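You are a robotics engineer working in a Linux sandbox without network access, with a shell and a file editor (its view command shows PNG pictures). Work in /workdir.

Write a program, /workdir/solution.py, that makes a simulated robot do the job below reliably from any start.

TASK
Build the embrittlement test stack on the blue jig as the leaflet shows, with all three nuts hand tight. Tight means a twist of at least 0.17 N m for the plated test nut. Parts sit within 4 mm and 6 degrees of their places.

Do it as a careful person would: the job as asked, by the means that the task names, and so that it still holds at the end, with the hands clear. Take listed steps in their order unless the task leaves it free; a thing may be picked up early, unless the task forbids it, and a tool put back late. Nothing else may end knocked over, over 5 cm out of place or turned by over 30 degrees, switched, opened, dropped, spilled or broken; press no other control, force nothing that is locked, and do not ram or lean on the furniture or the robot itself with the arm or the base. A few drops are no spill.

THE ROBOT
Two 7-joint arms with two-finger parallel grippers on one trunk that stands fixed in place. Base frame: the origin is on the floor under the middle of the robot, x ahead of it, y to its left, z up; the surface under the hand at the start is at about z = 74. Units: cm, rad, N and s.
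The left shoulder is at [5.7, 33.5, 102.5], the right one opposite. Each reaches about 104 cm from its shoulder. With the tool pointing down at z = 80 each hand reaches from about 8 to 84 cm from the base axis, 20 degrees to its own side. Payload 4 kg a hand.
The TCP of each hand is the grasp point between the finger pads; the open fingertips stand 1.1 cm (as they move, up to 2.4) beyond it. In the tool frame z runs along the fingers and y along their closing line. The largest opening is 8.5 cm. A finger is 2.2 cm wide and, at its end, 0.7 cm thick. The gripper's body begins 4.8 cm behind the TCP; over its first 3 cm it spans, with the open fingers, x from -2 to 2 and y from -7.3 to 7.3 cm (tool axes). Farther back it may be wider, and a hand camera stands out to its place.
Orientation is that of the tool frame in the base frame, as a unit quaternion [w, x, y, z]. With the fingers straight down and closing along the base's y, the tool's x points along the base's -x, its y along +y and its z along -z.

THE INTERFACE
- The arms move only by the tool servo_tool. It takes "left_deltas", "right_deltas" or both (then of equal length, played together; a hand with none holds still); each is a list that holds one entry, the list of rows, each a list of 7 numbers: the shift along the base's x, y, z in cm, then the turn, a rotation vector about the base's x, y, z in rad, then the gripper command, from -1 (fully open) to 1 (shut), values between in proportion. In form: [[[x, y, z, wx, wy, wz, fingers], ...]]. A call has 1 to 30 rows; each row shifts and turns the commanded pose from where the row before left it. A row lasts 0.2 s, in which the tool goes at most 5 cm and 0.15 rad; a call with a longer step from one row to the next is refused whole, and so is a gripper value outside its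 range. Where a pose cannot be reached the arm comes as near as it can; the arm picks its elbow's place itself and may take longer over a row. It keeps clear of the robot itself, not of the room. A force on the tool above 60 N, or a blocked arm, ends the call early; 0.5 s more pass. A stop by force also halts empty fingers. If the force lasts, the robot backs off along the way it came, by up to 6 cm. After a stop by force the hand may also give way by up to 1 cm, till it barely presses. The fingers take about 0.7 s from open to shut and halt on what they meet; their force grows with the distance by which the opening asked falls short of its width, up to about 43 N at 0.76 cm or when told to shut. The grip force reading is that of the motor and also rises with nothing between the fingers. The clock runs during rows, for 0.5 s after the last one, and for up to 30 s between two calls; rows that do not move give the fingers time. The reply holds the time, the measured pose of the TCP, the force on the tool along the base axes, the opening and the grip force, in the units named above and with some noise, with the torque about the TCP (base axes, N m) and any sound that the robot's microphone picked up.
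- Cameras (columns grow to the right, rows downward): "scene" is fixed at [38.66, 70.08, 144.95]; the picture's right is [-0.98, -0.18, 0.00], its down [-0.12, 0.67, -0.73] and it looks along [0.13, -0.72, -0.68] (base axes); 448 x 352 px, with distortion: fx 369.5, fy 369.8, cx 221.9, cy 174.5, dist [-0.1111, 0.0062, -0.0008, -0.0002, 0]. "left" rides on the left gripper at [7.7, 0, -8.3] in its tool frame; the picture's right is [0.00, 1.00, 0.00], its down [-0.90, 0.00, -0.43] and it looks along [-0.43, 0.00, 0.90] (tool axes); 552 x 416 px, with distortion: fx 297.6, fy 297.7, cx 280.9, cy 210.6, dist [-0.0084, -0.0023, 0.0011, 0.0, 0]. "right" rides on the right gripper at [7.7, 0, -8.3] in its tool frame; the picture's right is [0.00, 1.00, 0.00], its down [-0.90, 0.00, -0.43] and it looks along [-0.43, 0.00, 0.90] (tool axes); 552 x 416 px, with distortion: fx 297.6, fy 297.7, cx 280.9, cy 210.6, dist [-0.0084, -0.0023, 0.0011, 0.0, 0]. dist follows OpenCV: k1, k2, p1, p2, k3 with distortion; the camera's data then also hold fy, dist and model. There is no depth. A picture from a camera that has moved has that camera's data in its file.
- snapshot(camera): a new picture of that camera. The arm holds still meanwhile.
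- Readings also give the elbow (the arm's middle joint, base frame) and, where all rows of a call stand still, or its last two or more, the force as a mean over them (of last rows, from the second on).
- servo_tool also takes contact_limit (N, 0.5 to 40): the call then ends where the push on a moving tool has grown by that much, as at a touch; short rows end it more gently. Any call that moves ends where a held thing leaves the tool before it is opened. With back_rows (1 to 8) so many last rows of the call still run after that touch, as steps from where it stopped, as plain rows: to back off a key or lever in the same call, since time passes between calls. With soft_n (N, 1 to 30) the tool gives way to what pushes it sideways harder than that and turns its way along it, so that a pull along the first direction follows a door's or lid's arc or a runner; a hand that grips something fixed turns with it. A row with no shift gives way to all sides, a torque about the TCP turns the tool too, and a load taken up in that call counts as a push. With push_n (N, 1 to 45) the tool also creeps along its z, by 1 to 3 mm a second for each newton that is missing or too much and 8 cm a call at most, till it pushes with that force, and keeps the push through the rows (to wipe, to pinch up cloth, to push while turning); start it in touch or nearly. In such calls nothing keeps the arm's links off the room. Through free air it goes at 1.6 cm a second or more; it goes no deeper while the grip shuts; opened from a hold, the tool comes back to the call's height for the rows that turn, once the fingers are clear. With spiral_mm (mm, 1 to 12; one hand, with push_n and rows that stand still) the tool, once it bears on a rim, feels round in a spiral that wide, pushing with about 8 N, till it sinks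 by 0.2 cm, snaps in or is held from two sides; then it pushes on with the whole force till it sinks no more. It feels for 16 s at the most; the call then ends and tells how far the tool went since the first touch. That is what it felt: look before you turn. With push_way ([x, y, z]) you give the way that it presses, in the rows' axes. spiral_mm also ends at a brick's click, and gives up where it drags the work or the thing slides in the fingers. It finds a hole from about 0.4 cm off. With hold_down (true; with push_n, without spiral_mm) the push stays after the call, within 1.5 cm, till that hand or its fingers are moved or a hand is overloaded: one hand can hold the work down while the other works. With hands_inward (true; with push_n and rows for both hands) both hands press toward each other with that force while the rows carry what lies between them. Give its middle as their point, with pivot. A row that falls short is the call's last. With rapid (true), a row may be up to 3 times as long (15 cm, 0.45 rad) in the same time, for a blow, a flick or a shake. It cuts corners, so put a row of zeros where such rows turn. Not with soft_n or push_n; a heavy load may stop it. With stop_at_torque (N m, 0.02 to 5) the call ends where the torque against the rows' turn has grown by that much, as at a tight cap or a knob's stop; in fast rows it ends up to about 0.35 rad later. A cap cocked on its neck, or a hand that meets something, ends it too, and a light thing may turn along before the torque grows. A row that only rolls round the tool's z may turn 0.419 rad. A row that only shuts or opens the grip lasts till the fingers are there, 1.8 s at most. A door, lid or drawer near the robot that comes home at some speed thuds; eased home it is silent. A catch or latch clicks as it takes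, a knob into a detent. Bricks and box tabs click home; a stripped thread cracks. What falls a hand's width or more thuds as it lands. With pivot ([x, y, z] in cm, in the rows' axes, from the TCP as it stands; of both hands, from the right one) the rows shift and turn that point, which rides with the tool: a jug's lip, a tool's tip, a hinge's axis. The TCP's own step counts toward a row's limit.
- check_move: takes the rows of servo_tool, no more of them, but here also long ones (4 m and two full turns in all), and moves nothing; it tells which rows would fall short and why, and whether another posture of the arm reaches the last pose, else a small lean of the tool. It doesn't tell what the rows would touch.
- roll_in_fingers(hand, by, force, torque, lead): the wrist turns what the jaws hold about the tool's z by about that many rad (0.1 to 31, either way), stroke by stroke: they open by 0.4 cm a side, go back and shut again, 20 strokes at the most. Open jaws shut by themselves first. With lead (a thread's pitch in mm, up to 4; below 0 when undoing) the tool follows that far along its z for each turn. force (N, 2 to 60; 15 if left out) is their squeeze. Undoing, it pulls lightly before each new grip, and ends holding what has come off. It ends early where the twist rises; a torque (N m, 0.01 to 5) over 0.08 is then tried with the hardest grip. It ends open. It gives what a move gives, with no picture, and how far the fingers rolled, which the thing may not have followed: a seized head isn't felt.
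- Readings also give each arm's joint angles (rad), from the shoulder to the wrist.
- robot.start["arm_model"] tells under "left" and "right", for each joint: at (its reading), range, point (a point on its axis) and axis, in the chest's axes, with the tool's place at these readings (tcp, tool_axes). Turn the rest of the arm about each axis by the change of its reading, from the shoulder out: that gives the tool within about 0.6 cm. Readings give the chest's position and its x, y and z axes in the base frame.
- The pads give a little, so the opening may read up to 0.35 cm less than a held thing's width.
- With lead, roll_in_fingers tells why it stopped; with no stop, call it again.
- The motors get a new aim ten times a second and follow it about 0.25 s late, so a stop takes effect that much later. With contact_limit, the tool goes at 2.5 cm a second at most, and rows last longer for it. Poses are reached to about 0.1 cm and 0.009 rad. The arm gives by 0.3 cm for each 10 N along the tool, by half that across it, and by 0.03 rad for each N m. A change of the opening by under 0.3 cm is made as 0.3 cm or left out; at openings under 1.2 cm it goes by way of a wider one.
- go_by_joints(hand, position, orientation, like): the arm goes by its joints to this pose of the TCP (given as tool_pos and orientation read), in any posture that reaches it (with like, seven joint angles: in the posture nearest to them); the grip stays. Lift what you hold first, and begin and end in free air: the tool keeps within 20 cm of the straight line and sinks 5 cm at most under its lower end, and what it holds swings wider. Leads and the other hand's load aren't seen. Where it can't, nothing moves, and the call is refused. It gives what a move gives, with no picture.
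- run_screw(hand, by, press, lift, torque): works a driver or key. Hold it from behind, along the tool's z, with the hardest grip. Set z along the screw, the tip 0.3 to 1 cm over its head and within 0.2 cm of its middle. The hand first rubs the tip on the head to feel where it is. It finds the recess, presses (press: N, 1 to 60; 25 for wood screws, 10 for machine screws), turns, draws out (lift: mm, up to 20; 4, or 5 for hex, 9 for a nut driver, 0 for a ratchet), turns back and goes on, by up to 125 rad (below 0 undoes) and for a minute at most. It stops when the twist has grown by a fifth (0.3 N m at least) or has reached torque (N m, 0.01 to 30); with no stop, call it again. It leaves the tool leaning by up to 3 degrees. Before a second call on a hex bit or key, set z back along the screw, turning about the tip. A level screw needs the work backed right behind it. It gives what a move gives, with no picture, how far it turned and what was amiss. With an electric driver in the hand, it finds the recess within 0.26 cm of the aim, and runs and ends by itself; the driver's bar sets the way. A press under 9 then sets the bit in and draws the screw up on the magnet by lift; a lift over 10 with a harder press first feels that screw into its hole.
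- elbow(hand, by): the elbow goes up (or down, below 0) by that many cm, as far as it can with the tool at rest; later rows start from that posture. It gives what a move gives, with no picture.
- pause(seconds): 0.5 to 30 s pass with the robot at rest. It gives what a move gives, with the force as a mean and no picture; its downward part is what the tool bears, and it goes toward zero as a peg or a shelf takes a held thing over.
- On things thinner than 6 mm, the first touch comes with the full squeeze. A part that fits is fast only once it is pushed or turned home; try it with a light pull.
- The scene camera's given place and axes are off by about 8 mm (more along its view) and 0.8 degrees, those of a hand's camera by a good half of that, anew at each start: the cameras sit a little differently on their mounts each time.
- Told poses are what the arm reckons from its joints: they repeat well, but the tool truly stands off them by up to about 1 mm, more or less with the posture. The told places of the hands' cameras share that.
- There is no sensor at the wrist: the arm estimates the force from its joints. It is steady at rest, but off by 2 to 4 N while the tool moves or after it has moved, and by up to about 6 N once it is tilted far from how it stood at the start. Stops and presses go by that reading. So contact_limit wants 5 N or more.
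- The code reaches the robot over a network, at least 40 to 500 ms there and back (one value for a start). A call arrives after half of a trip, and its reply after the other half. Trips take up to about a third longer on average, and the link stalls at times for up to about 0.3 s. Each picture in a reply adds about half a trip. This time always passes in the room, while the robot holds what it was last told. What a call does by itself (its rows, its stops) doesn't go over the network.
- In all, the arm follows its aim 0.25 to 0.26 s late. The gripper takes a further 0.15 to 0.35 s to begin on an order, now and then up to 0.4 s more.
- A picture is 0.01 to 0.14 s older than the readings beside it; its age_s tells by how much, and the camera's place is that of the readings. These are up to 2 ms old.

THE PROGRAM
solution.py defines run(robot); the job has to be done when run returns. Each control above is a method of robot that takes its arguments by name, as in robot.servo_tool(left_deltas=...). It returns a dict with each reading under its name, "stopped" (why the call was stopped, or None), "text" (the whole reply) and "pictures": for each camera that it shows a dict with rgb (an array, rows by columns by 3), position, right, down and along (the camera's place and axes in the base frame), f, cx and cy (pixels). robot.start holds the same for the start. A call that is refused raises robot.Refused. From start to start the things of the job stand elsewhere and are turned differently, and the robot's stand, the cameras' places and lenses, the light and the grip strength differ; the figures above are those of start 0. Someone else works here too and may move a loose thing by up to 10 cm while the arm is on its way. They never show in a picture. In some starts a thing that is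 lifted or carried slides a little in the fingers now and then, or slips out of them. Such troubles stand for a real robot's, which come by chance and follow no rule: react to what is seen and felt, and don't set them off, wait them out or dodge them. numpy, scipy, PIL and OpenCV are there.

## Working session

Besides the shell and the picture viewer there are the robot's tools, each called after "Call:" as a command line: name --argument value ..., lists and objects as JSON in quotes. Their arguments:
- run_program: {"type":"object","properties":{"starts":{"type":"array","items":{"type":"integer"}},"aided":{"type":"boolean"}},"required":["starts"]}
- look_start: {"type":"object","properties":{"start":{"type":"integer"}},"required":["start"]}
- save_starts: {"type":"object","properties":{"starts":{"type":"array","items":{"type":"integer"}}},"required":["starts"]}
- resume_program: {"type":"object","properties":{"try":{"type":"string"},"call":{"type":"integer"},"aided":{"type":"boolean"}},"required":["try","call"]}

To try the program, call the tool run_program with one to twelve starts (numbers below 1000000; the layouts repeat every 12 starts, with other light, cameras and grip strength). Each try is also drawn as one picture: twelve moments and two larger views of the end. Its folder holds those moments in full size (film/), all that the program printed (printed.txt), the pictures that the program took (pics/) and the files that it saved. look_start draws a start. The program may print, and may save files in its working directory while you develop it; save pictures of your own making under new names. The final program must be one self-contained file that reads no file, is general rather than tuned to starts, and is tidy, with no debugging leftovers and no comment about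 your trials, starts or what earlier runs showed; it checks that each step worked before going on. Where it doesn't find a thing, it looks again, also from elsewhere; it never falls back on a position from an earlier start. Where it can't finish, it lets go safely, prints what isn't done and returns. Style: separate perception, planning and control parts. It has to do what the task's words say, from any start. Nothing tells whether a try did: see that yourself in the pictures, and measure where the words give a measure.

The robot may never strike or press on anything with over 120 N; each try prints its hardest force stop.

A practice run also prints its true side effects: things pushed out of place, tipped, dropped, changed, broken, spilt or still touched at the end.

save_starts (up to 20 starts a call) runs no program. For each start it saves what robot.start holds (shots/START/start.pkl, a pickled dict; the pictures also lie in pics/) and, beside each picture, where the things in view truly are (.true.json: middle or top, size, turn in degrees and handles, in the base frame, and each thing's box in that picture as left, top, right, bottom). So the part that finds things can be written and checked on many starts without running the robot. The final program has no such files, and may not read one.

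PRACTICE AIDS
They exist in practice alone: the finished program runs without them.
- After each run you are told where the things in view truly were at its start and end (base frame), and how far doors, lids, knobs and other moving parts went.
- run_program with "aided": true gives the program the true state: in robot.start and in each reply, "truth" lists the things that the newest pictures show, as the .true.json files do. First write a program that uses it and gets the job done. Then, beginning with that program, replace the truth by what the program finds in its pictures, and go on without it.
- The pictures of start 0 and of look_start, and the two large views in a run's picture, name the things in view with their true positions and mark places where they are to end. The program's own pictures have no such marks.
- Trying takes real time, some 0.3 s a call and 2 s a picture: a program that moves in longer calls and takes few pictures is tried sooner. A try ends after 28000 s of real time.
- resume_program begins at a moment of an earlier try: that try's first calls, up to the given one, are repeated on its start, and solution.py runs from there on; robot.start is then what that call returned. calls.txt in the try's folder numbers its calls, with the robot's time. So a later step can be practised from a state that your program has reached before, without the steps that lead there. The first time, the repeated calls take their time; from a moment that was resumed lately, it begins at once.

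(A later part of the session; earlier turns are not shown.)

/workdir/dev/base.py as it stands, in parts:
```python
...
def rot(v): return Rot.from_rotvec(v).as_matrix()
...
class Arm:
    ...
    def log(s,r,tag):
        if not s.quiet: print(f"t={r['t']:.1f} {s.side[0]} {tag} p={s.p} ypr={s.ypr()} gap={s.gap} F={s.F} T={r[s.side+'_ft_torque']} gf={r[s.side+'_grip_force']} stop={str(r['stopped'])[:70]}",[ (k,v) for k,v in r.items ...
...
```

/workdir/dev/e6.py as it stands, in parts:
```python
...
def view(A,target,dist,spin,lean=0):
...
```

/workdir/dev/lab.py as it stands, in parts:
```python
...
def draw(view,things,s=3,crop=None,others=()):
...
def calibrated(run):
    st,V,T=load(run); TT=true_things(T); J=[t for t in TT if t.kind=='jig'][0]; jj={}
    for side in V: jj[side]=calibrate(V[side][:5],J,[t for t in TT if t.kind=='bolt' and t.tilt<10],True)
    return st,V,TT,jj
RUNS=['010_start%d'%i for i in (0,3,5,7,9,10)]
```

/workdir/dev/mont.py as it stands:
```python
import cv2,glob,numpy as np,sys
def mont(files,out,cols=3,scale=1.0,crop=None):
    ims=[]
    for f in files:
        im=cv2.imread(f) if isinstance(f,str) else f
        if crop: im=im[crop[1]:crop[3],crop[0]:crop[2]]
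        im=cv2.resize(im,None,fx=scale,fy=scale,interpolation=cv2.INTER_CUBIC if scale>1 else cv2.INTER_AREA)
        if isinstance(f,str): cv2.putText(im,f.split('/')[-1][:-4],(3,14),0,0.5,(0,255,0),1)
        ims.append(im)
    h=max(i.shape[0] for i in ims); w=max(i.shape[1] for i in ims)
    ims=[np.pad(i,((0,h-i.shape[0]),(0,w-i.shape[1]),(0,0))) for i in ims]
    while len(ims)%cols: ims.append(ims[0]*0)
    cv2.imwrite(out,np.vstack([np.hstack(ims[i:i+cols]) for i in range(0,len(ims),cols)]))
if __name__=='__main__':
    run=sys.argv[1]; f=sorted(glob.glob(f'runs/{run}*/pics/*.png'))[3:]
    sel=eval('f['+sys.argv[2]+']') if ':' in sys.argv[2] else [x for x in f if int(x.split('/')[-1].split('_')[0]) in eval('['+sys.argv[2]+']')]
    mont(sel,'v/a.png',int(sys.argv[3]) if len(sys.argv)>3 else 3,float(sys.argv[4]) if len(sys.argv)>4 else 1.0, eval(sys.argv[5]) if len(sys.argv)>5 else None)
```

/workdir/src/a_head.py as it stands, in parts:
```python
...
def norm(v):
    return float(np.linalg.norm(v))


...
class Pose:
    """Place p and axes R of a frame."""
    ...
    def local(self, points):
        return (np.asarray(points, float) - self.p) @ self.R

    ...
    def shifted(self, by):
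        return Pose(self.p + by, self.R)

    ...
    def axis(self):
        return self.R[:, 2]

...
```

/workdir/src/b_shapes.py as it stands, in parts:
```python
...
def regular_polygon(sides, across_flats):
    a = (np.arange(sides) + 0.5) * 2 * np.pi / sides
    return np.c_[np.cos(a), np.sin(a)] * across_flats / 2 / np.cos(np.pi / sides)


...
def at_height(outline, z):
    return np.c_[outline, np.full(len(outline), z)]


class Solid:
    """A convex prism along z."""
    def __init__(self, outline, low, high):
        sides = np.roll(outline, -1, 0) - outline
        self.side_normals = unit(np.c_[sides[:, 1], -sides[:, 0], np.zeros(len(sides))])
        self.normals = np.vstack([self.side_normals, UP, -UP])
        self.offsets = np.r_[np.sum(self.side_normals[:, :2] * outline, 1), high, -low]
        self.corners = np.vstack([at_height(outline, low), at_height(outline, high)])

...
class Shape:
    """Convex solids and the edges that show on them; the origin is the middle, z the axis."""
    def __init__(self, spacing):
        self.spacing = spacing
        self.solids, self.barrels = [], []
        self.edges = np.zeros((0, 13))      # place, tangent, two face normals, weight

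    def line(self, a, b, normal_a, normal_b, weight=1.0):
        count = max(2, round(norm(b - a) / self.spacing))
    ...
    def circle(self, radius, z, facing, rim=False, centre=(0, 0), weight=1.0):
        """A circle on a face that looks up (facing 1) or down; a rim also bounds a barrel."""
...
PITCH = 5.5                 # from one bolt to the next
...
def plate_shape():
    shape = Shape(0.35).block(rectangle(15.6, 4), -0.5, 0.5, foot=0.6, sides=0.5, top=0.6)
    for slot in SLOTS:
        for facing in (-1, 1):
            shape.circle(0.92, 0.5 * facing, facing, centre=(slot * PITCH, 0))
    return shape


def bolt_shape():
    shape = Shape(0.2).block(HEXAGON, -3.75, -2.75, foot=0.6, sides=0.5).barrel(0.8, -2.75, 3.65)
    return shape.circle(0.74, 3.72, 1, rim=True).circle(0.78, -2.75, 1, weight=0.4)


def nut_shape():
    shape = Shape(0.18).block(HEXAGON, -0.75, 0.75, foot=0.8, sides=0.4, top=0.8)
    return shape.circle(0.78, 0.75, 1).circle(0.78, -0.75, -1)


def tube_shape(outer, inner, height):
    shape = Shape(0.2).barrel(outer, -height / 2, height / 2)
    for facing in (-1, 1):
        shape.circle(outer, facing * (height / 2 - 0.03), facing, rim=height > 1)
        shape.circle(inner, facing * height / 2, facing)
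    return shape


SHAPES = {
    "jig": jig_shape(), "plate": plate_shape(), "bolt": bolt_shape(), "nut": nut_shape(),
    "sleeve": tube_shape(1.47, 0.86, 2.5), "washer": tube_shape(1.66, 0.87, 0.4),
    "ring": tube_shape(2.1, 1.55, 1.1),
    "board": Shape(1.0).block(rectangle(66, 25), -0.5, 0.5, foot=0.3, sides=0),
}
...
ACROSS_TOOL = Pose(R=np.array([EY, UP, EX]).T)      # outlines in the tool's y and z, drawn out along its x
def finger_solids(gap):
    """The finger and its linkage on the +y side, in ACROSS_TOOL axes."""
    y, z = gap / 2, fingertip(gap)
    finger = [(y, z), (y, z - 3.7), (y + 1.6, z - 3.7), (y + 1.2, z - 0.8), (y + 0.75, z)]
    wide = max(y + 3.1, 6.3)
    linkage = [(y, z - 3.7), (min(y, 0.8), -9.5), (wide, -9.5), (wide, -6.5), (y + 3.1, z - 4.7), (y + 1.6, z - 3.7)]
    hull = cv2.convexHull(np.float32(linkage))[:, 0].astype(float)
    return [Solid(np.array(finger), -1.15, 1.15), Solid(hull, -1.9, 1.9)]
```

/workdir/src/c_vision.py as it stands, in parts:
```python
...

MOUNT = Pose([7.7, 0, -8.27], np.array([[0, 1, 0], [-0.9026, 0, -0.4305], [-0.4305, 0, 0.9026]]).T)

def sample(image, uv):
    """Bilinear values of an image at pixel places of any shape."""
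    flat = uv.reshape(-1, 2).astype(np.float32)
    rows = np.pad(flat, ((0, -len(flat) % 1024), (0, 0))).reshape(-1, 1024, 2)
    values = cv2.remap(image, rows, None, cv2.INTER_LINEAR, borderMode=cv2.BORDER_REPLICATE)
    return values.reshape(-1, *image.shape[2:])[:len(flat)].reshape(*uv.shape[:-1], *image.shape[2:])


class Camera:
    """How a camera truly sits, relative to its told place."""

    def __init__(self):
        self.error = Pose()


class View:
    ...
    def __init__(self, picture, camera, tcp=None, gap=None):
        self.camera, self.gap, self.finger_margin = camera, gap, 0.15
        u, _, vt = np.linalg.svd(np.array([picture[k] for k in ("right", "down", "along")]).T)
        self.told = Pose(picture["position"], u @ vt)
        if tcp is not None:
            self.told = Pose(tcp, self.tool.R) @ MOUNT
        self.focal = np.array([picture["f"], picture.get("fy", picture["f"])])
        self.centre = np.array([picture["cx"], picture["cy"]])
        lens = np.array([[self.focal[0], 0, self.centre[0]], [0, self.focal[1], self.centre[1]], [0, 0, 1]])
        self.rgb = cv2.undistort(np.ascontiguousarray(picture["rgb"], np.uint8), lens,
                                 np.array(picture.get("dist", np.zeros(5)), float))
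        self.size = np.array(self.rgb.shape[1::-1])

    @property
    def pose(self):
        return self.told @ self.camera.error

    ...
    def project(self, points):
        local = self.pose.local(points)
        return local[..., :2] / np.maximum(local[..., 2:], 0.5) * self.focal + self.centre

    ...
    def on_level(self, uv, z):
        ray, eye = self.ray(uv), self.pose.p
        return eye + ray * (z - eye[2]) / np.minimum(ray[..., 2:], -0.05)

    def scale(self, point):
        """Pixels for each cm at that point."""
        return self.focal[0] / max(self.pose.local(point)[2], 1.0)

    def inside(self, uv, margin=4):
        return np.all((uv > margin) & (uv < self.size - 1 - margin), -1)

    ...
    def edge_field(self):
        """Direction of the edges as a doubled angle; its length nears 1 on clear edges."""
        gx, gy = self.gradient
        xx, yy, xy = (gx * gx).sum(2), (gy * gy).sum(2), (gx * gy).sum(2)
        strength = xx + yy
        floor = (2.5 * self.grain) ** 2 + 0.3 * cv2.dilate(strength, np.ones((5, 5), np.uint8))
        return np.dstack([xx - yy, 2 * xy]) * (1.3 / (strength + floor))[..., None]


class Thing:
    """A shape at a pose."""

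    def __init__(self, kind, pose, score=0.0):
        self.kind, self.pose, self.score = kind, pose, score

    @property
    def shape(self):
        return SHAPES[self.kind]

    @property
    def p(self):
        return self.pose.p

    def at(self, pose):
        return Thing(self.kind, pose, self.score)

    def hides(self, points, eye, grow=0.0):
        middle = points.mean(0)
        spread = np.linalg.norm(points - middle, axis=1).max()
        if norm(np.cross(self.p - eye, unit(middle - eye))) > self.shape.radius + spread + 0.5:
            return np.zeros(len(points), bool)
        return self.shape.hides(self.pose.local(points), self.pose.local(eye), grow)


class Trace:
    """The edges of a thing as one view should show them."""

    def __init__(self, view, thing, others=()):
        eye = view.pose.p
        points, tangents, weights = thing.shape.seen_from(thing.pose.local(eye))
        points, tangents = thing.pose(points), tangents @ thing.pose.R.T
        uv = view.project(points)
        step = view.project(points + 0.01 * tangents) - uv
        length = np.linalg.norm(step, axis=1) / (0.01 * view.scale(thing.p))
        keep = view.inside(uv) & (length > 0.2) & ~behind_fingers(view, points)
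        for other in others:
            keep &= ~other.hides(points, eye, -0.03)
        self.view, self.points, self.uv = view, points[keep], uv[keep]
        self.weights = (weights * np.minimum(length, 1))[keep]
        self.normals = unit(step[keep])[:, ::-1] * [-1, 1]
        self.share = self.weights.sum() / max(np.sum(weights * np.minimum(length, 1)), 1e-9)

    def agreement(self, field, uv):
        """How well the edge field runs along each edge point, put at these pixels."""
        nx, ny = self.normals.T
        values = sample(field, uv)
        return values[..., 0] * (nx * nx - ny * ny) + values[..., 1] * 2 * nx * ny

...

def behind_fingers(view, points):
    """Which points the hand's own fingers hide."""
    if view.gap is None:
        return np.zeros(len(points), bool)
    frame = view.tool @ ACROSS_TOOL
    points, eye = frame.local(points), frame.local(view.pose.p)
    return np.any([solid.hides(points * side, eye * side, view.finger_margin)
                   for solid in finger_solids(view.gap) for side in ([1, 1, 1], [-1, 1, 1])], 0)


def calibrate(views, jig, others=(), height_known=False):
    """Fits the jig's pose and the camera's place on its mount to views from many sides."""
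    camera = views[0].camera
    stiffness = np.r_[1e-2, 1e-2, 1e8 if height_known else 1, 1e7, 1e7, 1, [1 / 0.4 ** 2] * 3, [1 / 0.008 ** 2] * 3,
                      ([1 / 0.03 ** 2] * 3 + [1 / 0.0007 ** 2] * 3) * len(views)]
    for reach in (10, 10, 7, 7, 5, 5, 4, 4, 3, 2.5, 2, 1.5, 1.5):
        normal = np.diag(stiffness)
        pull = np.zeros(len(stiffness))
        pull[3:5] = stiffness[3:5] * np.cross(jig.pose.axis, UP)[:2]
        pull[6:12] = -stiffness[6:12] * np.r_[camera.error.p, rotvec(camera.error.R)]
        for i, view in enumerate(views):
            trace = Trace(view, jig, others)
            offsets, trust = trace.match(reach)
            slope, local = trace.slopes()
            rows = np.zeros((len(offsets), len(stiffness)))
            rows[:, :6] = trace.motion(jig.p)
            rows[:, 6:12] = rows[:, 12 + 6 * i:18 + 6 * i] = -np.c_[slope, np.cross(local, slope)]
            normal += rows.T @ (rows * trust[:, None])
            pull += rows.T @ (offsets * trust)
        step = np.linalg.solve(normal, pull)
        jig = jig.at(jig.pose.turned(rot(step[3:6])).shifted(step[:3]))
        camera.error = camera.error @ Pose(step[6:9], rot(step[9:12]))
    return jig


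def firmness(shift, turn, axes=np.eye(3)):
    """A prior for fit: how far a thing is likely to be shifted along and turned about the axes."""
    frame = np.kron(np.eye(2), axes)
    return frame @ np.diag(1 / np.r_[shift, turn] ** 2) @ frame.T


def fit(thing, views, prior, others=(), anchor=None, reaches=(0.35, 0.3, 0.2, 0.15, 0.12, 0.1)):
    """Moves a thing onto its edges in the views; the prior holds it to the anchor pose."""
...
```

View /workdir/v/a.png

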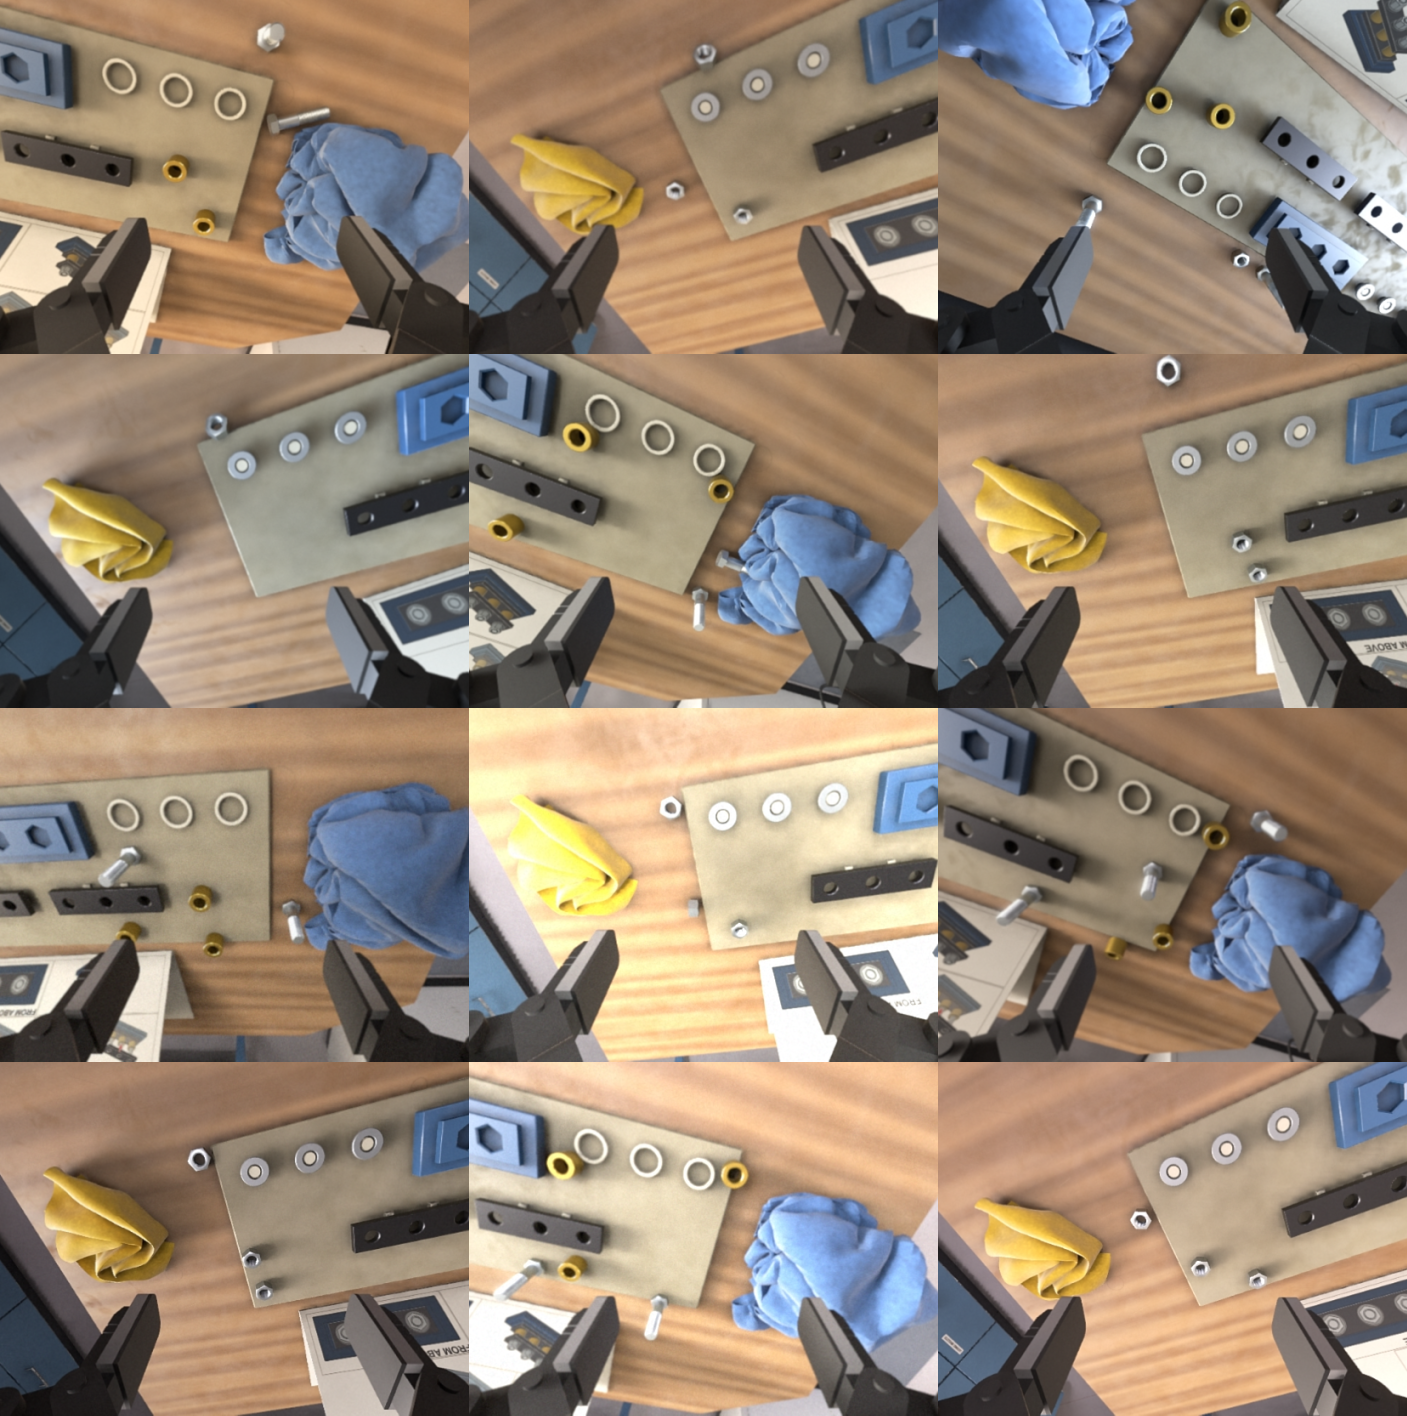

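```bash
cd /workdir && python3 - <<'E'
s=open('src/c_vision.py').read()
s=s.replace('''        self.error = Pose()
''','''        self.error = Pose()
        self.cast = 0.0         # how much bluer than usual its pictures are
''').replace('"""How a camera truly sits, relative to its told place."""','"""How a camera truly sits, relative to its told place, and how it renders colours."""')
s=s.replace('''        return np.dstack([xx - yy, 2 * xy]) * (1.3 / (strength + floor))[..., None]
''','''        return np.dstack([xx - yy, 2 * xy]) * (1.3 / (strength + floor))[..., None]

    def soft_field(self, blur):
        """The edge field, widened by about so many pixels."""
        blur = round(max(blur, 0.5) * 2) / 2
        if blur not in self.fields:
            self.fields[blur] = cv2.GaussianBlur(self.edge_field, (0, 0), blur) * np.hypot(1, blur / 1.4)
        return self.fields[blur]

    @cached_property
    def tint(self):
        """Blueness and yellowness of each pixel."""
        red, green, blue = np.log(cv2.GaussianBlur(self.rgb, (0, 0), 0.8) + np.float32(4)).transpose(2, 0, 1)
        return np.dstack([blue - red - self.camera.cast, green - blue + self.camera.cast / 2])

    @cached_property
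    def cloth(self):
        """Wide patches of strong blue or yellow."""
        def opened(mask, size):
            return cv2.morphologyEx(np.uint8(mask), cv2.MORPH_OPEN, np.ones((size, size), np.uint8)) > 0
        wide = int(3.6 * self.focal[0] / max(self.pose.p[2] - TABLE_GUESS, 15))
        patches = np.zeros(self.rgb.shape[:2], bool)
        for mask in (self.tint[..., 0] > 0.3, self.tint[..., 1] > 0.52):
            mask = opened(cv2.morphologyEx(np.uint8(mask), cv2.MORPH_CLOSE, np.ones((3, 3), np.uint8)), 3)
            patches |= ndimage.binary_propagation(opened(mask, wide), mask=mask)
        return patches

    @cached_property
    def own_fingers(self):
        """The pixels that the hand's own fingers cover."""
        mask = np.zeros(self.rgb.shape[:2], np.uint8)
        for solid in finger_solids(self.gap) if self.gap is not None else ():
            for side in ([1, 1, 1], [-1, 1, 1]):
                uv = self.project((self.tool @ ACROSS_TOOL)(solid.corners * side))
                cv2.fillConvexPoly(mask, cv2.convexHull(np.int32(uv)), 1)
        return cv2.dilate(mask, np.ones((9, 9), np.uint8)) > 0

    def covered(self, mask, uv):
        u, v = np.clip(np.round(uv).astype(int), 0, self.size - 1).T
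        return mask[v, u]

    def shows(self, points, margin=4):
        uv = self.project(points)
        return self.inside(uv, margin) & ~self.covered(self.own_fingers, uv)
''').replace('''        self.size = np.array(self.rgb.shape[1::-1])
''','''        self.size = np.array(self.rgb.shape[1::-1])
        self.fields = {}
''')
s=s.replace('MOUNT = Pose(','TABLE_GUESS = 74.0\nMOUNT = Pose(')
i=s.index('def behind_fingers'); j=s.index('def calibrate')
s=s[:i]+s[j:]
s=s.replace('keep = view.inside(uv) & (length > 0.2) & ~behind_fingers(view, points)','keep = view.shows(points) & (length > 0.2)\n        if thing.kind != "jig":\n            keep &= ~view.covered(view.cloth, uv)').replace('self.camera, self.gap, self.finger_margin = camera, gap, 0.15','self.camera, self.gap = camera, gap')
open('src/c_vision.py','w').write(s)
s=open('src/b_shapes.py').read()
s=s.replace('Solid(np.array(finger), -1.15, 1.15)','Solid(np.array(finger), -1.1, 1.1)')
open('src/b_shapes.py','w').write(s)
E
cat > dev/t6.py <<'E'
exec(open('/workdir/dev/lab.py').read())
ims=[]
for run in RUNS:
    st,V,TT,jj=calibrated(run)
    for side in V:
        for v in V[side]: 
            for k in ('cloth','tint'): v.__dict__.pop(k,None)
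        J=jj[side]; pts=J.pose([[x,y,1.3] for x in (-8,-2.75,2.75,8) for y in (-1.5,0,1.5)])
        V[side][0].camera.cast=float(np.median([sample(v.tint,v.project(pts))[:,0] for v in V[side][:5]]))-0.6
        print(run,side,V[side][0].camera.cast)
        for v in V[side]: 
            for k in ('cloth','tint'): v.__dict__.pop(k,None)
        v=V[side][6 if run!='010_start5' or side=='right' else int(np.argmin([norm(w.on_level(w.centre,75)-[t for t in TT if t.kind=='bolt' and t.tilt>50][0].p) for w in V[side]]))]
        im=v.rgb[...,::-1].copy()
        for m,c in ((v.cloth,(0,0,255)),(v.own_fingers,(0,255,0))):
            cv2.drawContours(im,cv2.findContours(np.uint8(m),cv2.RETR_LIST,cv2.CHAIN_APPROX_NONE)[0],-1,c,1)
        ims.append(im)
mont(ims,'v/a.png',3,0.9)
E
python3 dev/t6.py
```

```text
010_start0 left -0.2090174615383148
010_start0 right -0.1487045645713806
010_start3 left 0.16041316986083987
010_start3 right 0.11231383085250857
010_start5 left -0.06055436134338377
010_start5 right -0.07763991355895994
010_start7 left -0.0355041980743408
010_start7 right -0.09217438697814939
010_start9 left -0.01067242622375486
010_start9 right -0.031391477584838845
010_start10 left -0.05361387729644773
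010_start10 right -0.10998193025588987
```

View /workdir/v/a.png

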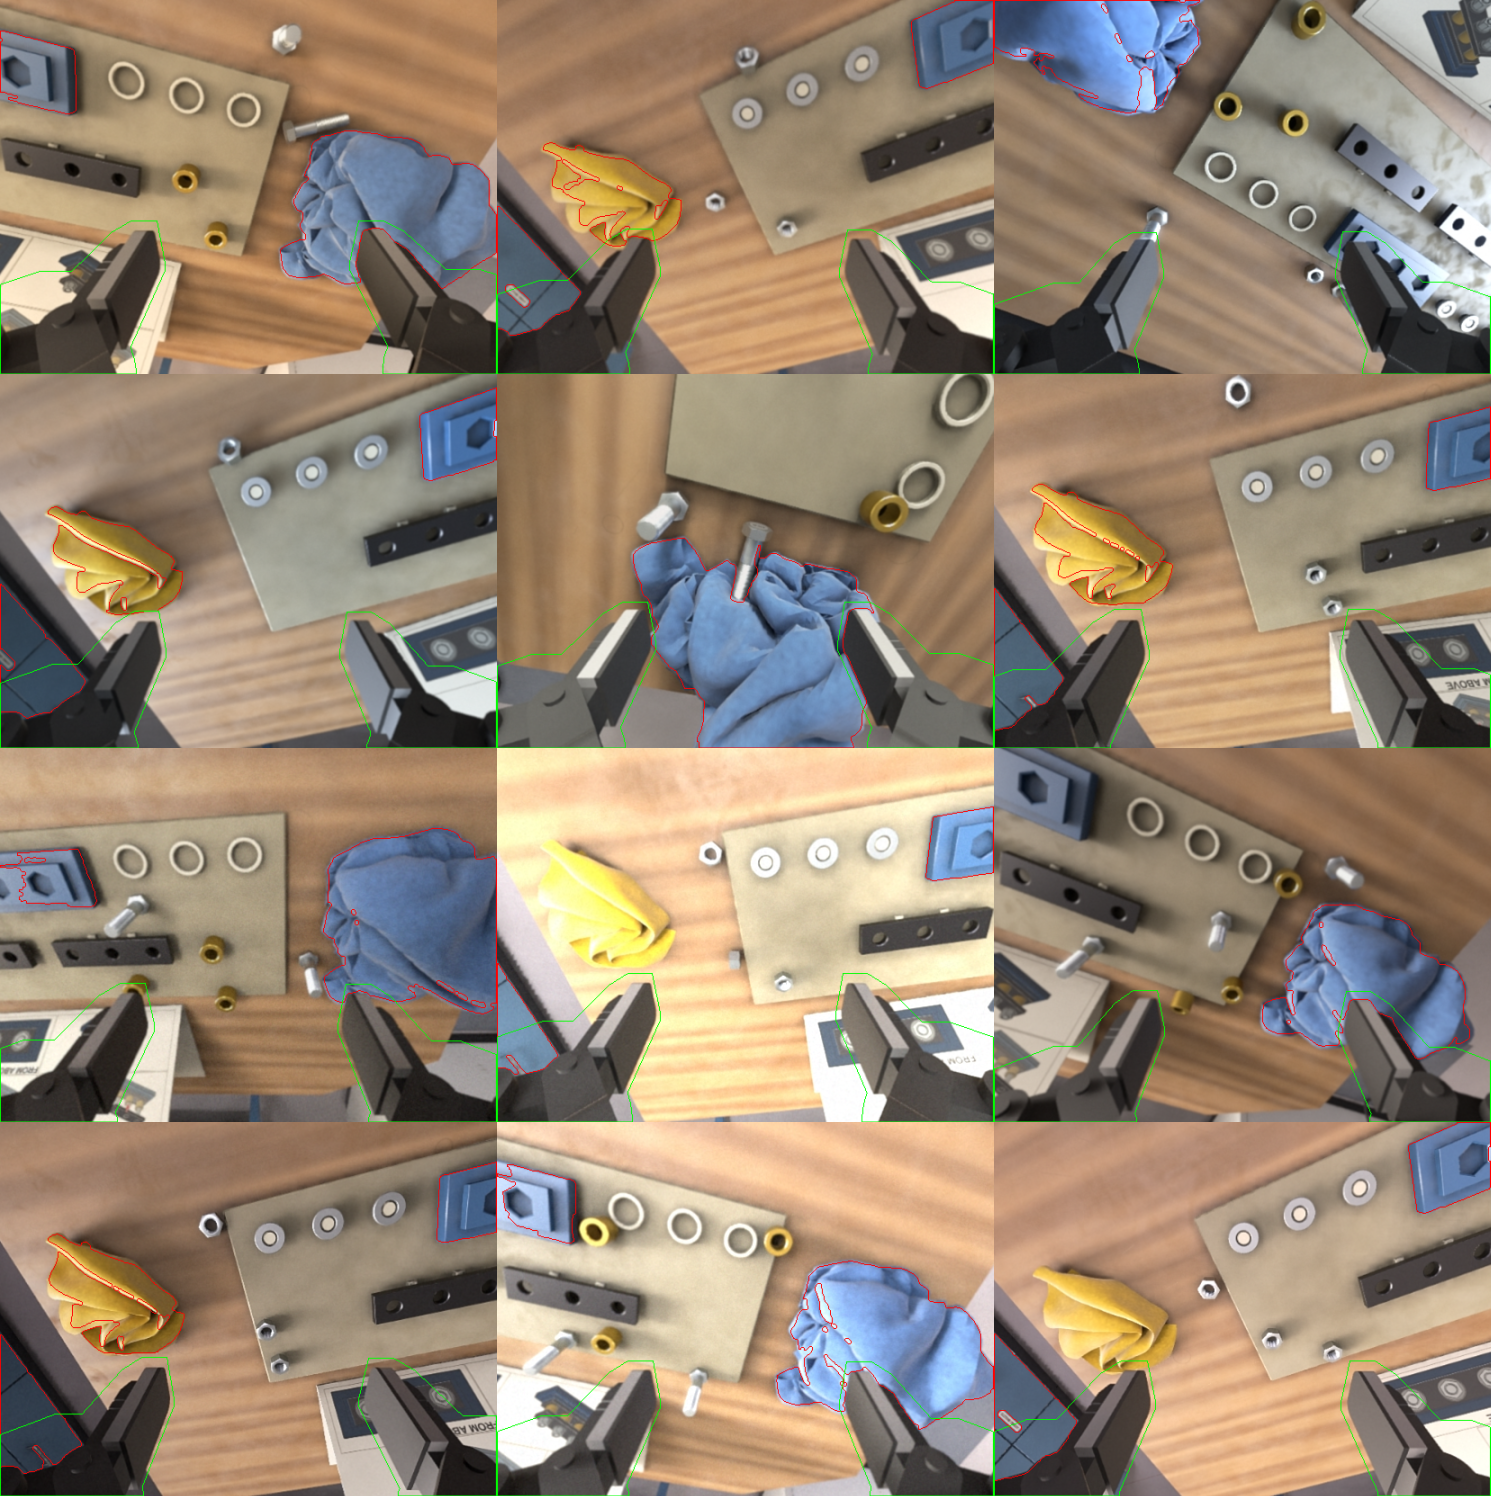

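```bash
cd /workdir && python3 - <<'E'
s=open('src/c_vision.py').read()
s=s.replace('green - blue + self.camera.cast / 2])','2 * green - red - blue])').replace('self.tint[..., 1] > 0.52','self.tint[..., 1] > 0.28')
s=s.replace('''            patches |= ndimage.binary_propagation(opened(mask, wide), mask=mask)
        return patches
''','''            patches |= ndimage.binary_dilation(opened(mask, wide), iterations=2 * wide, mask=mask)
        if self.camera.jig is not None:
            patches &= ~self.silhouette(self.camera.jig, 0.4)
        return patches

    @cached_property
    def under_cloth(self):
        return ndimage.binary_erosion(self.cloth, iterations=2, border_value=1)

    def painted(self, corner_sets, grow):
        """A mask of the convex bodies with these corners, grown by so many pixels."""
        mask = np.zeros(self.rgb.shape[:2], np.uint8)
        for corners in corner_sets:
            if self.pose.local(corners)[:, 2].max() > 1:
                cv2.fillConvexPoly(mask, cv2.convexHull(np.int32(np.round(self.project(corners)))), 1)
        return cv2.dilate(mask, np.ones((2 * grow + 1,) * 2, np.uint8)) > 0

    def silhouette(self, thing, grow=0.0):
        bodies = [thing.pose(solid.corners) for solid in thing.shape.solids]
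        return self.painted(bodies, min(round(grow * self.scale(thing.p)), 12))
''')
s=s.replace('''        mask = np.zeros(self.rgb.shape[:2], np.uint8)
        for solid in finger_solids(self.gap) if self.gap is not None else ():
            for side in ([1, 1, 1], [-1, 1, 1]):
                uv = self.project((self.tool @ ACROSS_TOOL)(solid.corners * side))
                cv2.fillConvexPoly(mask, cv2.convexHull(np.int32(uv)), 1)
        return cv2.dilate(mask, np.ones((9, 9), np.uint8)) > 0
''','''        frame = self.tool @ ACROSS_TOOL
        return self.painted([frame(solid.corners * [side, 1, 1])
                             for solid in finger_solids(self.gap) for side in (-1, 1)], 4)
''')
s=s.replace('''        if thing.kind != "jig":
            keep &= ~view.covered(view.cloth, uv)''','''        if thing.kind != "jig":
            keep &= ~view.covered(view.under_cloth, uv)''')
s=s.replace('''        self.cast = 0.0         # how much bluer than usual its pictures are
''','''        self.cast = 0.0         # how much bluer than usual its pictures are
        self.jig = None         # the jig as this camera has measured it
''')
open('src/c_vision.py','w').write(s)
s=open('src/b_shapes.py').read()
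s=s.replace('''        self.edges = np.zeros((0, 13))      # place, tangent, two face normals, weight
''','''        self.edges = np.zeros((0, 13))      # place, tangent, two face normals, weight
        self.core = np.zeros((0, 3))        # points well inside the material
''').replace('''    @cached_property
    def corners(self):''','''    def filled(self, radius, *heights):
        hoop = regular_polygon(10, 1.9 * radius)
        self.core = np.vstack([self.core] + [at_height(hoop, z) for z in heights])
        return self

    @cached_property
    def corners(self):''')
s=s.replace('''centre=(slot * PITCH, 0))
    return shape''','''centre=(slot * PITCH, 0))
    shape.core = np.array([[x, y, 0] for x in np.linspace(-7, 7, 9) for y in (-1.4, 1.4)])
    return shape''')
s=s.replace('''    return shape.circle(0.74, 3.72, 1, rim=True).circle(0.78, -2.75, 1, weight=0.4)''','''    shape.circle(0.74, 3.72, 1, rim=True).circle(0.78, -2.75, 1, weight=0.4)
    return shape.filled(0.95, -3.1).filled(0.4, -1.5, 0.8, 3)''')
s=s.replace('shape.circle(0.78, 0.75, 1).circle(0.78, -0.75, -1)','shape.circle(0.78, 0.75, 1).circle(0.78, -0.75, -1).filled(1.0, -0.6, 0.6)')
s=s.replace('''        shape.circle(inner, facing * height / 2, facing)
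''','''        shape.circle(inner, facing * height / 2, facing).filled((inner + outer) / 2, facing * height * 0.45)
''')
open('src/b_shapes.py','w').write(s)
s=open('dev/lab.py').read()
s=s.replace("""    return st,V,TT,jj""","""    for side in V:
        cam=V[side][0].camera; cam.jig=jj[side]; pts=jj[side].pose([[x,y,1.3] for x in (-8,-2.75,2.75,8) for y in (-1.5,0,1.5)])
        cam.cast=float(np.median([sample(v.tint,v.project(pts))[:,0] for v in V[side][:5]]))-0.6
        for v in V[side]:
            for k in ('cloth','tint','under_cloth','own_fingers'): v.__dict__.pop(k,None)
    return st,V,TT,jj""")
open('dev/lab.py','w').write(s)
E
cat > dev/t7.py <<'E'
exec(open('/workdir/dev/lab.py').read())
from collections import defaultdict
acc=defaultdict(list); rng=np.random.default_rng(0)
ims=[]
for run in RUNS:
    st,V,TT,jj=calibrated(run); J=jj['left']
    TT+= [Thing('ring',Pose(J.p+[-1.5,y,-.75])) for y in (15.5,22,28.5)]
    for side in V:
        for v in V[side]:
            for t in TT:
                if t.kind=='jig' or getattr(t,'tilt',0): continue
                c=t.pose(t.shape.core)
                if v.shows(c).all():
                    x=sample(v.tint,v.project(c)); acc[t.kind].append(np.r_[np.percentile(x[:,0],[25,50,75]),np.median(x[:,1])])
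            for name,lo,hi,z in (('table',[-20,-30],[-9,30],-2.3),('board',[3,-30],[6,30],-1.3)):
                for k in range(3):
                    c=J.p+np.r_[rng.uniform(lo,hi),z]+SHAPES['nut'].core
                    if v.shows(c).all():
                        x=sample(v.tint,v.project(c)); acc[name].append(np.r_[np.percentile(x[:,0],[25,50,75]),np.median(x[:,1])])
    v=V['right'][6]; im=v.rgb[...,::-1].copy()
    cv2.drawContours(im,cv2.findContours(np.uint8(v.cloth),cv2.RETR_LIST,cv2.CHAIN_APPROX_NONE)[0],-1,(0,0,255),1); ims.append(im[60:300,:330])
    if run in RUNS[1:4]:
        r=[t for t in TT if t.kind=='ring'][1]; v=min([v for v in V['left'] if v.shows(r.p[None],40)[0]],key=lambda v:norm(v.pose.p-r.p)); ims.append(draw(v,[r],3,40))
mont(ims,'v/a.png',3)
for k,a in acc.items():
    a=np.array(a); print(k,len(a),'blue med',np.percentile(a[:,1],[2,10,50,90,98]),'q25',np.percentile(a[:,0],[10,50]),'q75',np.percentile(a[:,2],[10,50]),'yellow',np.percentile(a[:,3],[2,10,50,90,98]))
E
python3 dev/t7.py
```

```text
bolt 138 blue med [-0.078 -0.041  0.033  0.097  0.131] q25 [-0.111 -0.025] q75 [-0.018  0.053] yellow [-0.024 -0.011  0.005  0.019  0.033]
washer 165 blue med [-0.134 -0.022  0.065  0.104  0.12 ] q25 [-0.029  0.061] q75 [-0.02   0.068] yellow [-0.06  -0.046 -0.     0.022  0.039]
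ring 192 blue med [-0.23  -0.207 -0.14  -0.067 -0.008] q25 [-0.251 -0.173] q75 [-0.181 -0.113] yellow [0.031 0.046 0.066 0.099 0.11 ]
table 138 blue med [-0.574 -0.51  -0.405 -0.299 -0.195] q25 [-0.52  -0.418] q75 [-0.499 -0.394] yellow [-0.047 -0.029  0.014  0.052  0.124]
board 286 blue med [-0.29  -0.242 -0.166  0.439  0.628] q25 [-0.257 -0.177] q75 [-0.23  -0.153] yellow [-0.041  0.016  0.075  0.121  0.16 ]
plate 88 blue med [-0.103 -0.058  0.007  0.039  0.057] q25 [-0.07  -0.003] q75 [-0.043  0.015] yellow [-0.101 -0.077 -0.049 -0.015  0.   ]
sleeve 191 blue med [-1.01  -0.981 -0.897 -0.761 -0.619] q25 [-1.081 -0.975] q75 [-0.908 -0.809] yellow [0.423 0.466 0.527 0.582 0.599]
nut 147 blue med [-0.127 -0.071  0.031  0.087  0.101] q25 [-0.146 -0.041] q75 [-0.046  0.05 ] yellow [-0.036 -0.024  0.006  0.04   0.082]
```

View /workdir/v/a.png

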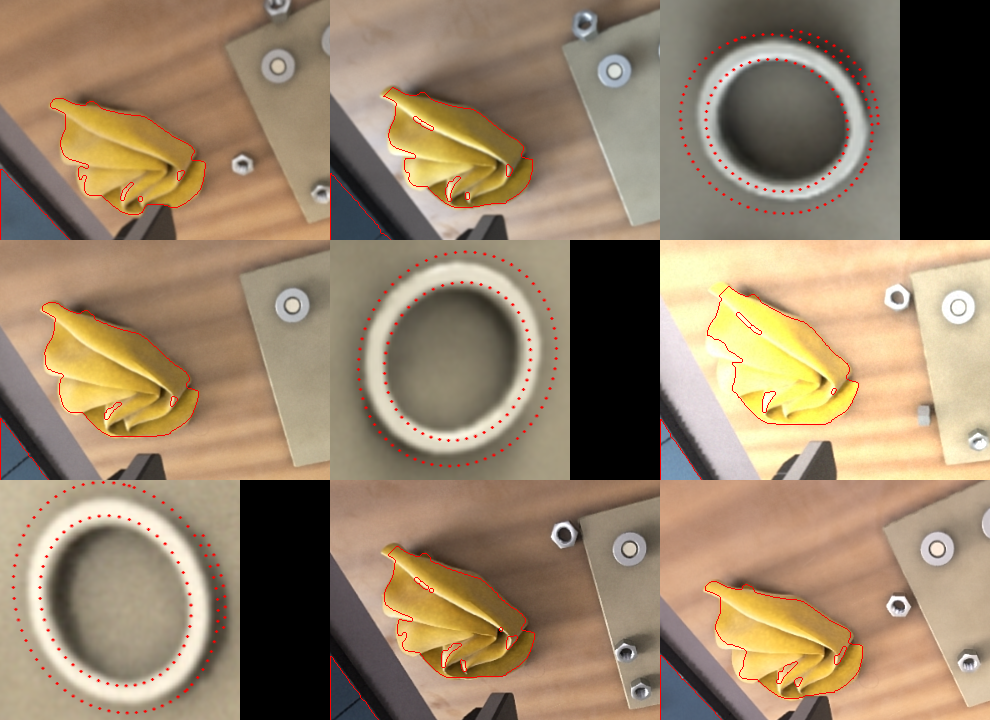

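```bash
cd /workdir && python3 - <<'E'
s=open('src/b_shapes.py').read()
s=s.replace('''SHAPES = {''','''def ring_shape():
    shape = Shape(0.25).circle(1.87, 0.3, 1).circle(1.42, 0.3, 1).filled(1.65, 0.3)
    shape.solids.append(Solid(regular_polygon(12, 3.75), -0.55, 0.55))
    return shape


SHAPES = {''').replace('''    "ring": tube_shape(2.1, 1.55, 1.1),
    "board"''','''    "ring": ring_shape(), "board"''')
open('src/b_shapes.py','w').write(s)
E
cat > src/d_find.py <<'E'
# ======================================================================================
# Perception: finding things
# ======================================================================================

RESTS = {   # ways to lie: tilt of the axis, range of headings that differ, how many are tried (degrees)
    "bolt": [(0, 60, 4), (94, 360, 30)],
    "nut": [(0, 60, 4), (90, 180, 9), (33, 360, 10)],
    "sleeve": [(0, 360, 1), (90, 180, 9), (27, 360, 8)],
    "washer": [(0, 360, 1), (20, 360, 6)],
    "plate": [(0, 180, 36)],
    "ring": [(0, 360, 1)],
}
STAND = 0.8         # height of the rails and pegs on which plates and washers are kept


def likeness(view, thing):
    """How well the colours inside a thing suit its material, from 0 to 1."""
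    core = thing.pose(thing.shape.core)
    uv = view.project(core)
    uv = uv[view.shows(core) & ~view.covered(view.under_cloth, uv)]
    if not len(uv):
        return 0.0
    blue, yellow = sample(view.tint, uv).T
    if thing.kind == "sleeve":
        fits = (yellow - 0.28) / 0.05
    elif thing.kind == "ring":
        fits = np.minimum((blue + 0.3) / 0.04, (0.02 - blue) / 0.04)
    else:
        fits = np.minimum((blue + 0.13) / 0.04, (0.32 - blue) / 0.04)
    return float(np.mean(0.5 + 0.5 * np.tanh(fits / 2)))


def judge(thing, views, others=()):
    """Sets the thing's score (how well its edges and colours match) and its evidence (how much of it)."""
    traces = [t for t in (Trace(view, thing, others) for view in views) if t.share > 0.15]
    thing.score = thing.evidence = 0.0
    if traces:
        length = sum(t.weights.sum() for t in traces)
        matched = sum(t.weights @ t.agreement(t.view.edge_field, t.uv) for t in traces)
        colour = np.mean([likeness(t.view, thing) for t in traces]) if len(thing.shape.core) else 1.0
        thing.score = matched / length * min(1.0, 0.3 + colour)
        thing.evidence = (thing.score - 0.25) * length * thing.shape.spacing / len(traces)
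    return thing


def best_shift(thing, views, shifts, step, others=()):
    """Of these shifts, the one that lays most of the thing's edges on edges in the views."""
    merit = np.zeros(len(shifts))
    for view in views:
        trace = Trace(view, thing, others, hidden_too=True)
        trace.thin_out(45)
        if len(trace.uv):
            uv = view.project(trace.points + shifts[:, None])
            agreement = trace.agreement(view.soft_field(0.4 * step * view.scale(thing.p)), uv)
            merit += (agreement - 0.2) @ trace.weights
    best = int(merit.argmax())
    return Thing(thing.kind, thing.pose.shifted(shifts[best]), merit[best] * thing.shape.spacing)


def grid(step, *halves):
    axes = [np.arange(-int(half / step), int(half / step) + 1) * step for half in halves]
    return np.stack(np.meshgrid(*axes, indexing="ij"), -1).reshape(-1, len(halves))


def resting_guesses(kind, seed, views, levels, step=0.3):
    """For each way to lie, the best place at which a thing of this kind covers the seed."""
    shape, guesses = SHAPES[kind], []
    for tilt, span, count in RESTS[kind]:
        tilted = rot(EY * tilt * DEG)
        corners = shape.corners @ tilted.T
        across = grid(step, *(np.abs(corners[:, :2]).max(0) + 0.5))
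        heights = levels if tilt in (0, 90, 94) else levels[:1]
        if kind in ("plate", "washer") and not tilt:
            heights = heights + [levels[-1] + STAND]
        shifts = np.vstack([at_height(across, z - heights[0]) for z in heights])
        for turn in (rot(UP * span * DEG * i / count) for i in range(count)):
            start = Pose([seed[0], seed[1], heights[0] - corners[:, 2].min()], turn @ tilted)
            guesses.append(best_shift(Thing(kind, start), views, shifts @ turn.T, step))
    return guesses


def settle(guess, views, others=()):
    """Fits a resting thing; one that stands upright is left so unless a tilt suits it clearly better."""
    upright = guess.pose.axis[2] > 0.999
    tilts = (0.003, 0.15) if upright and guess.kind != "ring" else (0.003,) if upright else (0.15,)
    fits = [judge(fit(guess, views, firmness([1, 1, 0.08 if tilt < 0.1 else 0.15], [tilt, tilt, 0.3]), others),
                  views, others) for tilt in tilts]
    return max(fits, key=lambda t: t.score - 0.05 * (t.pose.axis[2] < 0.999))


def identify(seed, views, kinds, levels, others=()):
    """The thing of one of these kinds that best explains what the views show at the seed."""
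    found = []
    for kind in kinds:
        guesses = sorted(resting_guesses(kind, seed, views, levels), key=lambda t: -t.score)
        found += [settle(guess, views, others) for guess in guesses[:3] if guess.score > 0]
    return max(found, key=lambda t: t.evidence, default=None)


def blobs(view, level):
    """Pixels and strengths of the small patches that have crisp edges running in several directions."""
    blur = 0.75 * view.focal[0] / max(view.pose.p[2] - level, 15)
    gx, gy = view.gradient
    strength = (gx * gx + gy * gy).sum(2)
    crisp = strength / (strength + (2.5 * view.grain) ** 2 + 0.035 ** 2)
    crisp[view.own_fingers | ndimage.binary_dilation(view.cloth, iterations=3)] = 0
    field = view.edge_field * crisp[..., None]
    mixed = cv2.GaussianBlur(np.linalg.norm(field, axis=2), (0, 0), blur)
    mixed -= np.linalg.norm(cv2.GaussianBlur(field, (0, 0), blur), axis=2)
    peaks = (mixed == ndimage.maximum_filter(mixed, int(2.5 * blur))) & (mixed > 0.05)
    return np.argwhere(peaks)[:, ::-1].astype(float), mixed[peaks]


E
python3 - <<'E'
s=open('/workdir/src/c_vision.py').read()
s=s.replace('''        self.kind, self.pose, self.score = kind, pose, score
''','''        self.kind, self.pose, self.score, self.evidence = kind, pose, score, 0.0
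''')
s=s.replace('def __init__(self, view, thing, others=()):','def __init__(self, view, thing, others=(), hidden_too=False):')
s=s.replace('''        keep = view.shows(points) & (length > 0.2)
        if thing.kind != "jig":
            keep &= ~view.covered(view.under_cloth, uv)''','''        keep = length > 0.2
        if not hidden_too:
            keep &= view.shows(points)
            if thing.kind != "jig":
                keep &= ~view.covered(view.under_cloth, uv)''')
s=s.replace('''    def agreement(self, field, uv):''','''    def thin_out(self, count):
        every = len(self.uv) // count + 1
        self.points, self.uv, self.normals = self.points[::every], self.uv[::every], self.normals[::every]
        self.weights = self.weights[::every] * every

    def agreement(self, field, uv):''')
s=s.replace('''            self.fields[blur] = cv2.GaussianBlur(self.edge_field, (0, 0), blur) * np.hypot(1, blur / 1.4)
''','''            field = self.edge_field * ~(self.own_fingers | self.under_cloth)[..., None]
            field[[0, -1]] = field[:, [0, -1]] = 0
            self.fields[blur] = cv2.GaussianBlur(field, (0, 0), blur) * float(np.hypot(1, blur / 1.4))
''')
open('/workdir/src/c_vision.py','w').write(s)
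E
cat > dev/t8.py <<'E'
exec(open('/workdir/dev/lab.py').read())
ims=[]
for run in RUNS:
    st,V,TT,jj=calibrated(run)
    for side in V:
        v=V[side][6]; im=v.rgb[...,::-1].copy()
        for u,s in zip(*blobs(v,75)):
            cv2.circle(im,tuple(int(x) for x in u),3,(0,0,255),-1); cv2.putText(im,'%d'%(s*100),(int(u[0])+5,int(u[1])-5),0,.45,(0,255,0),1)
        ims.append(im)
mont(ims,'v/a.png',3,0.9)
E
python3 dev/t8.py
```

```text
(no output)
```

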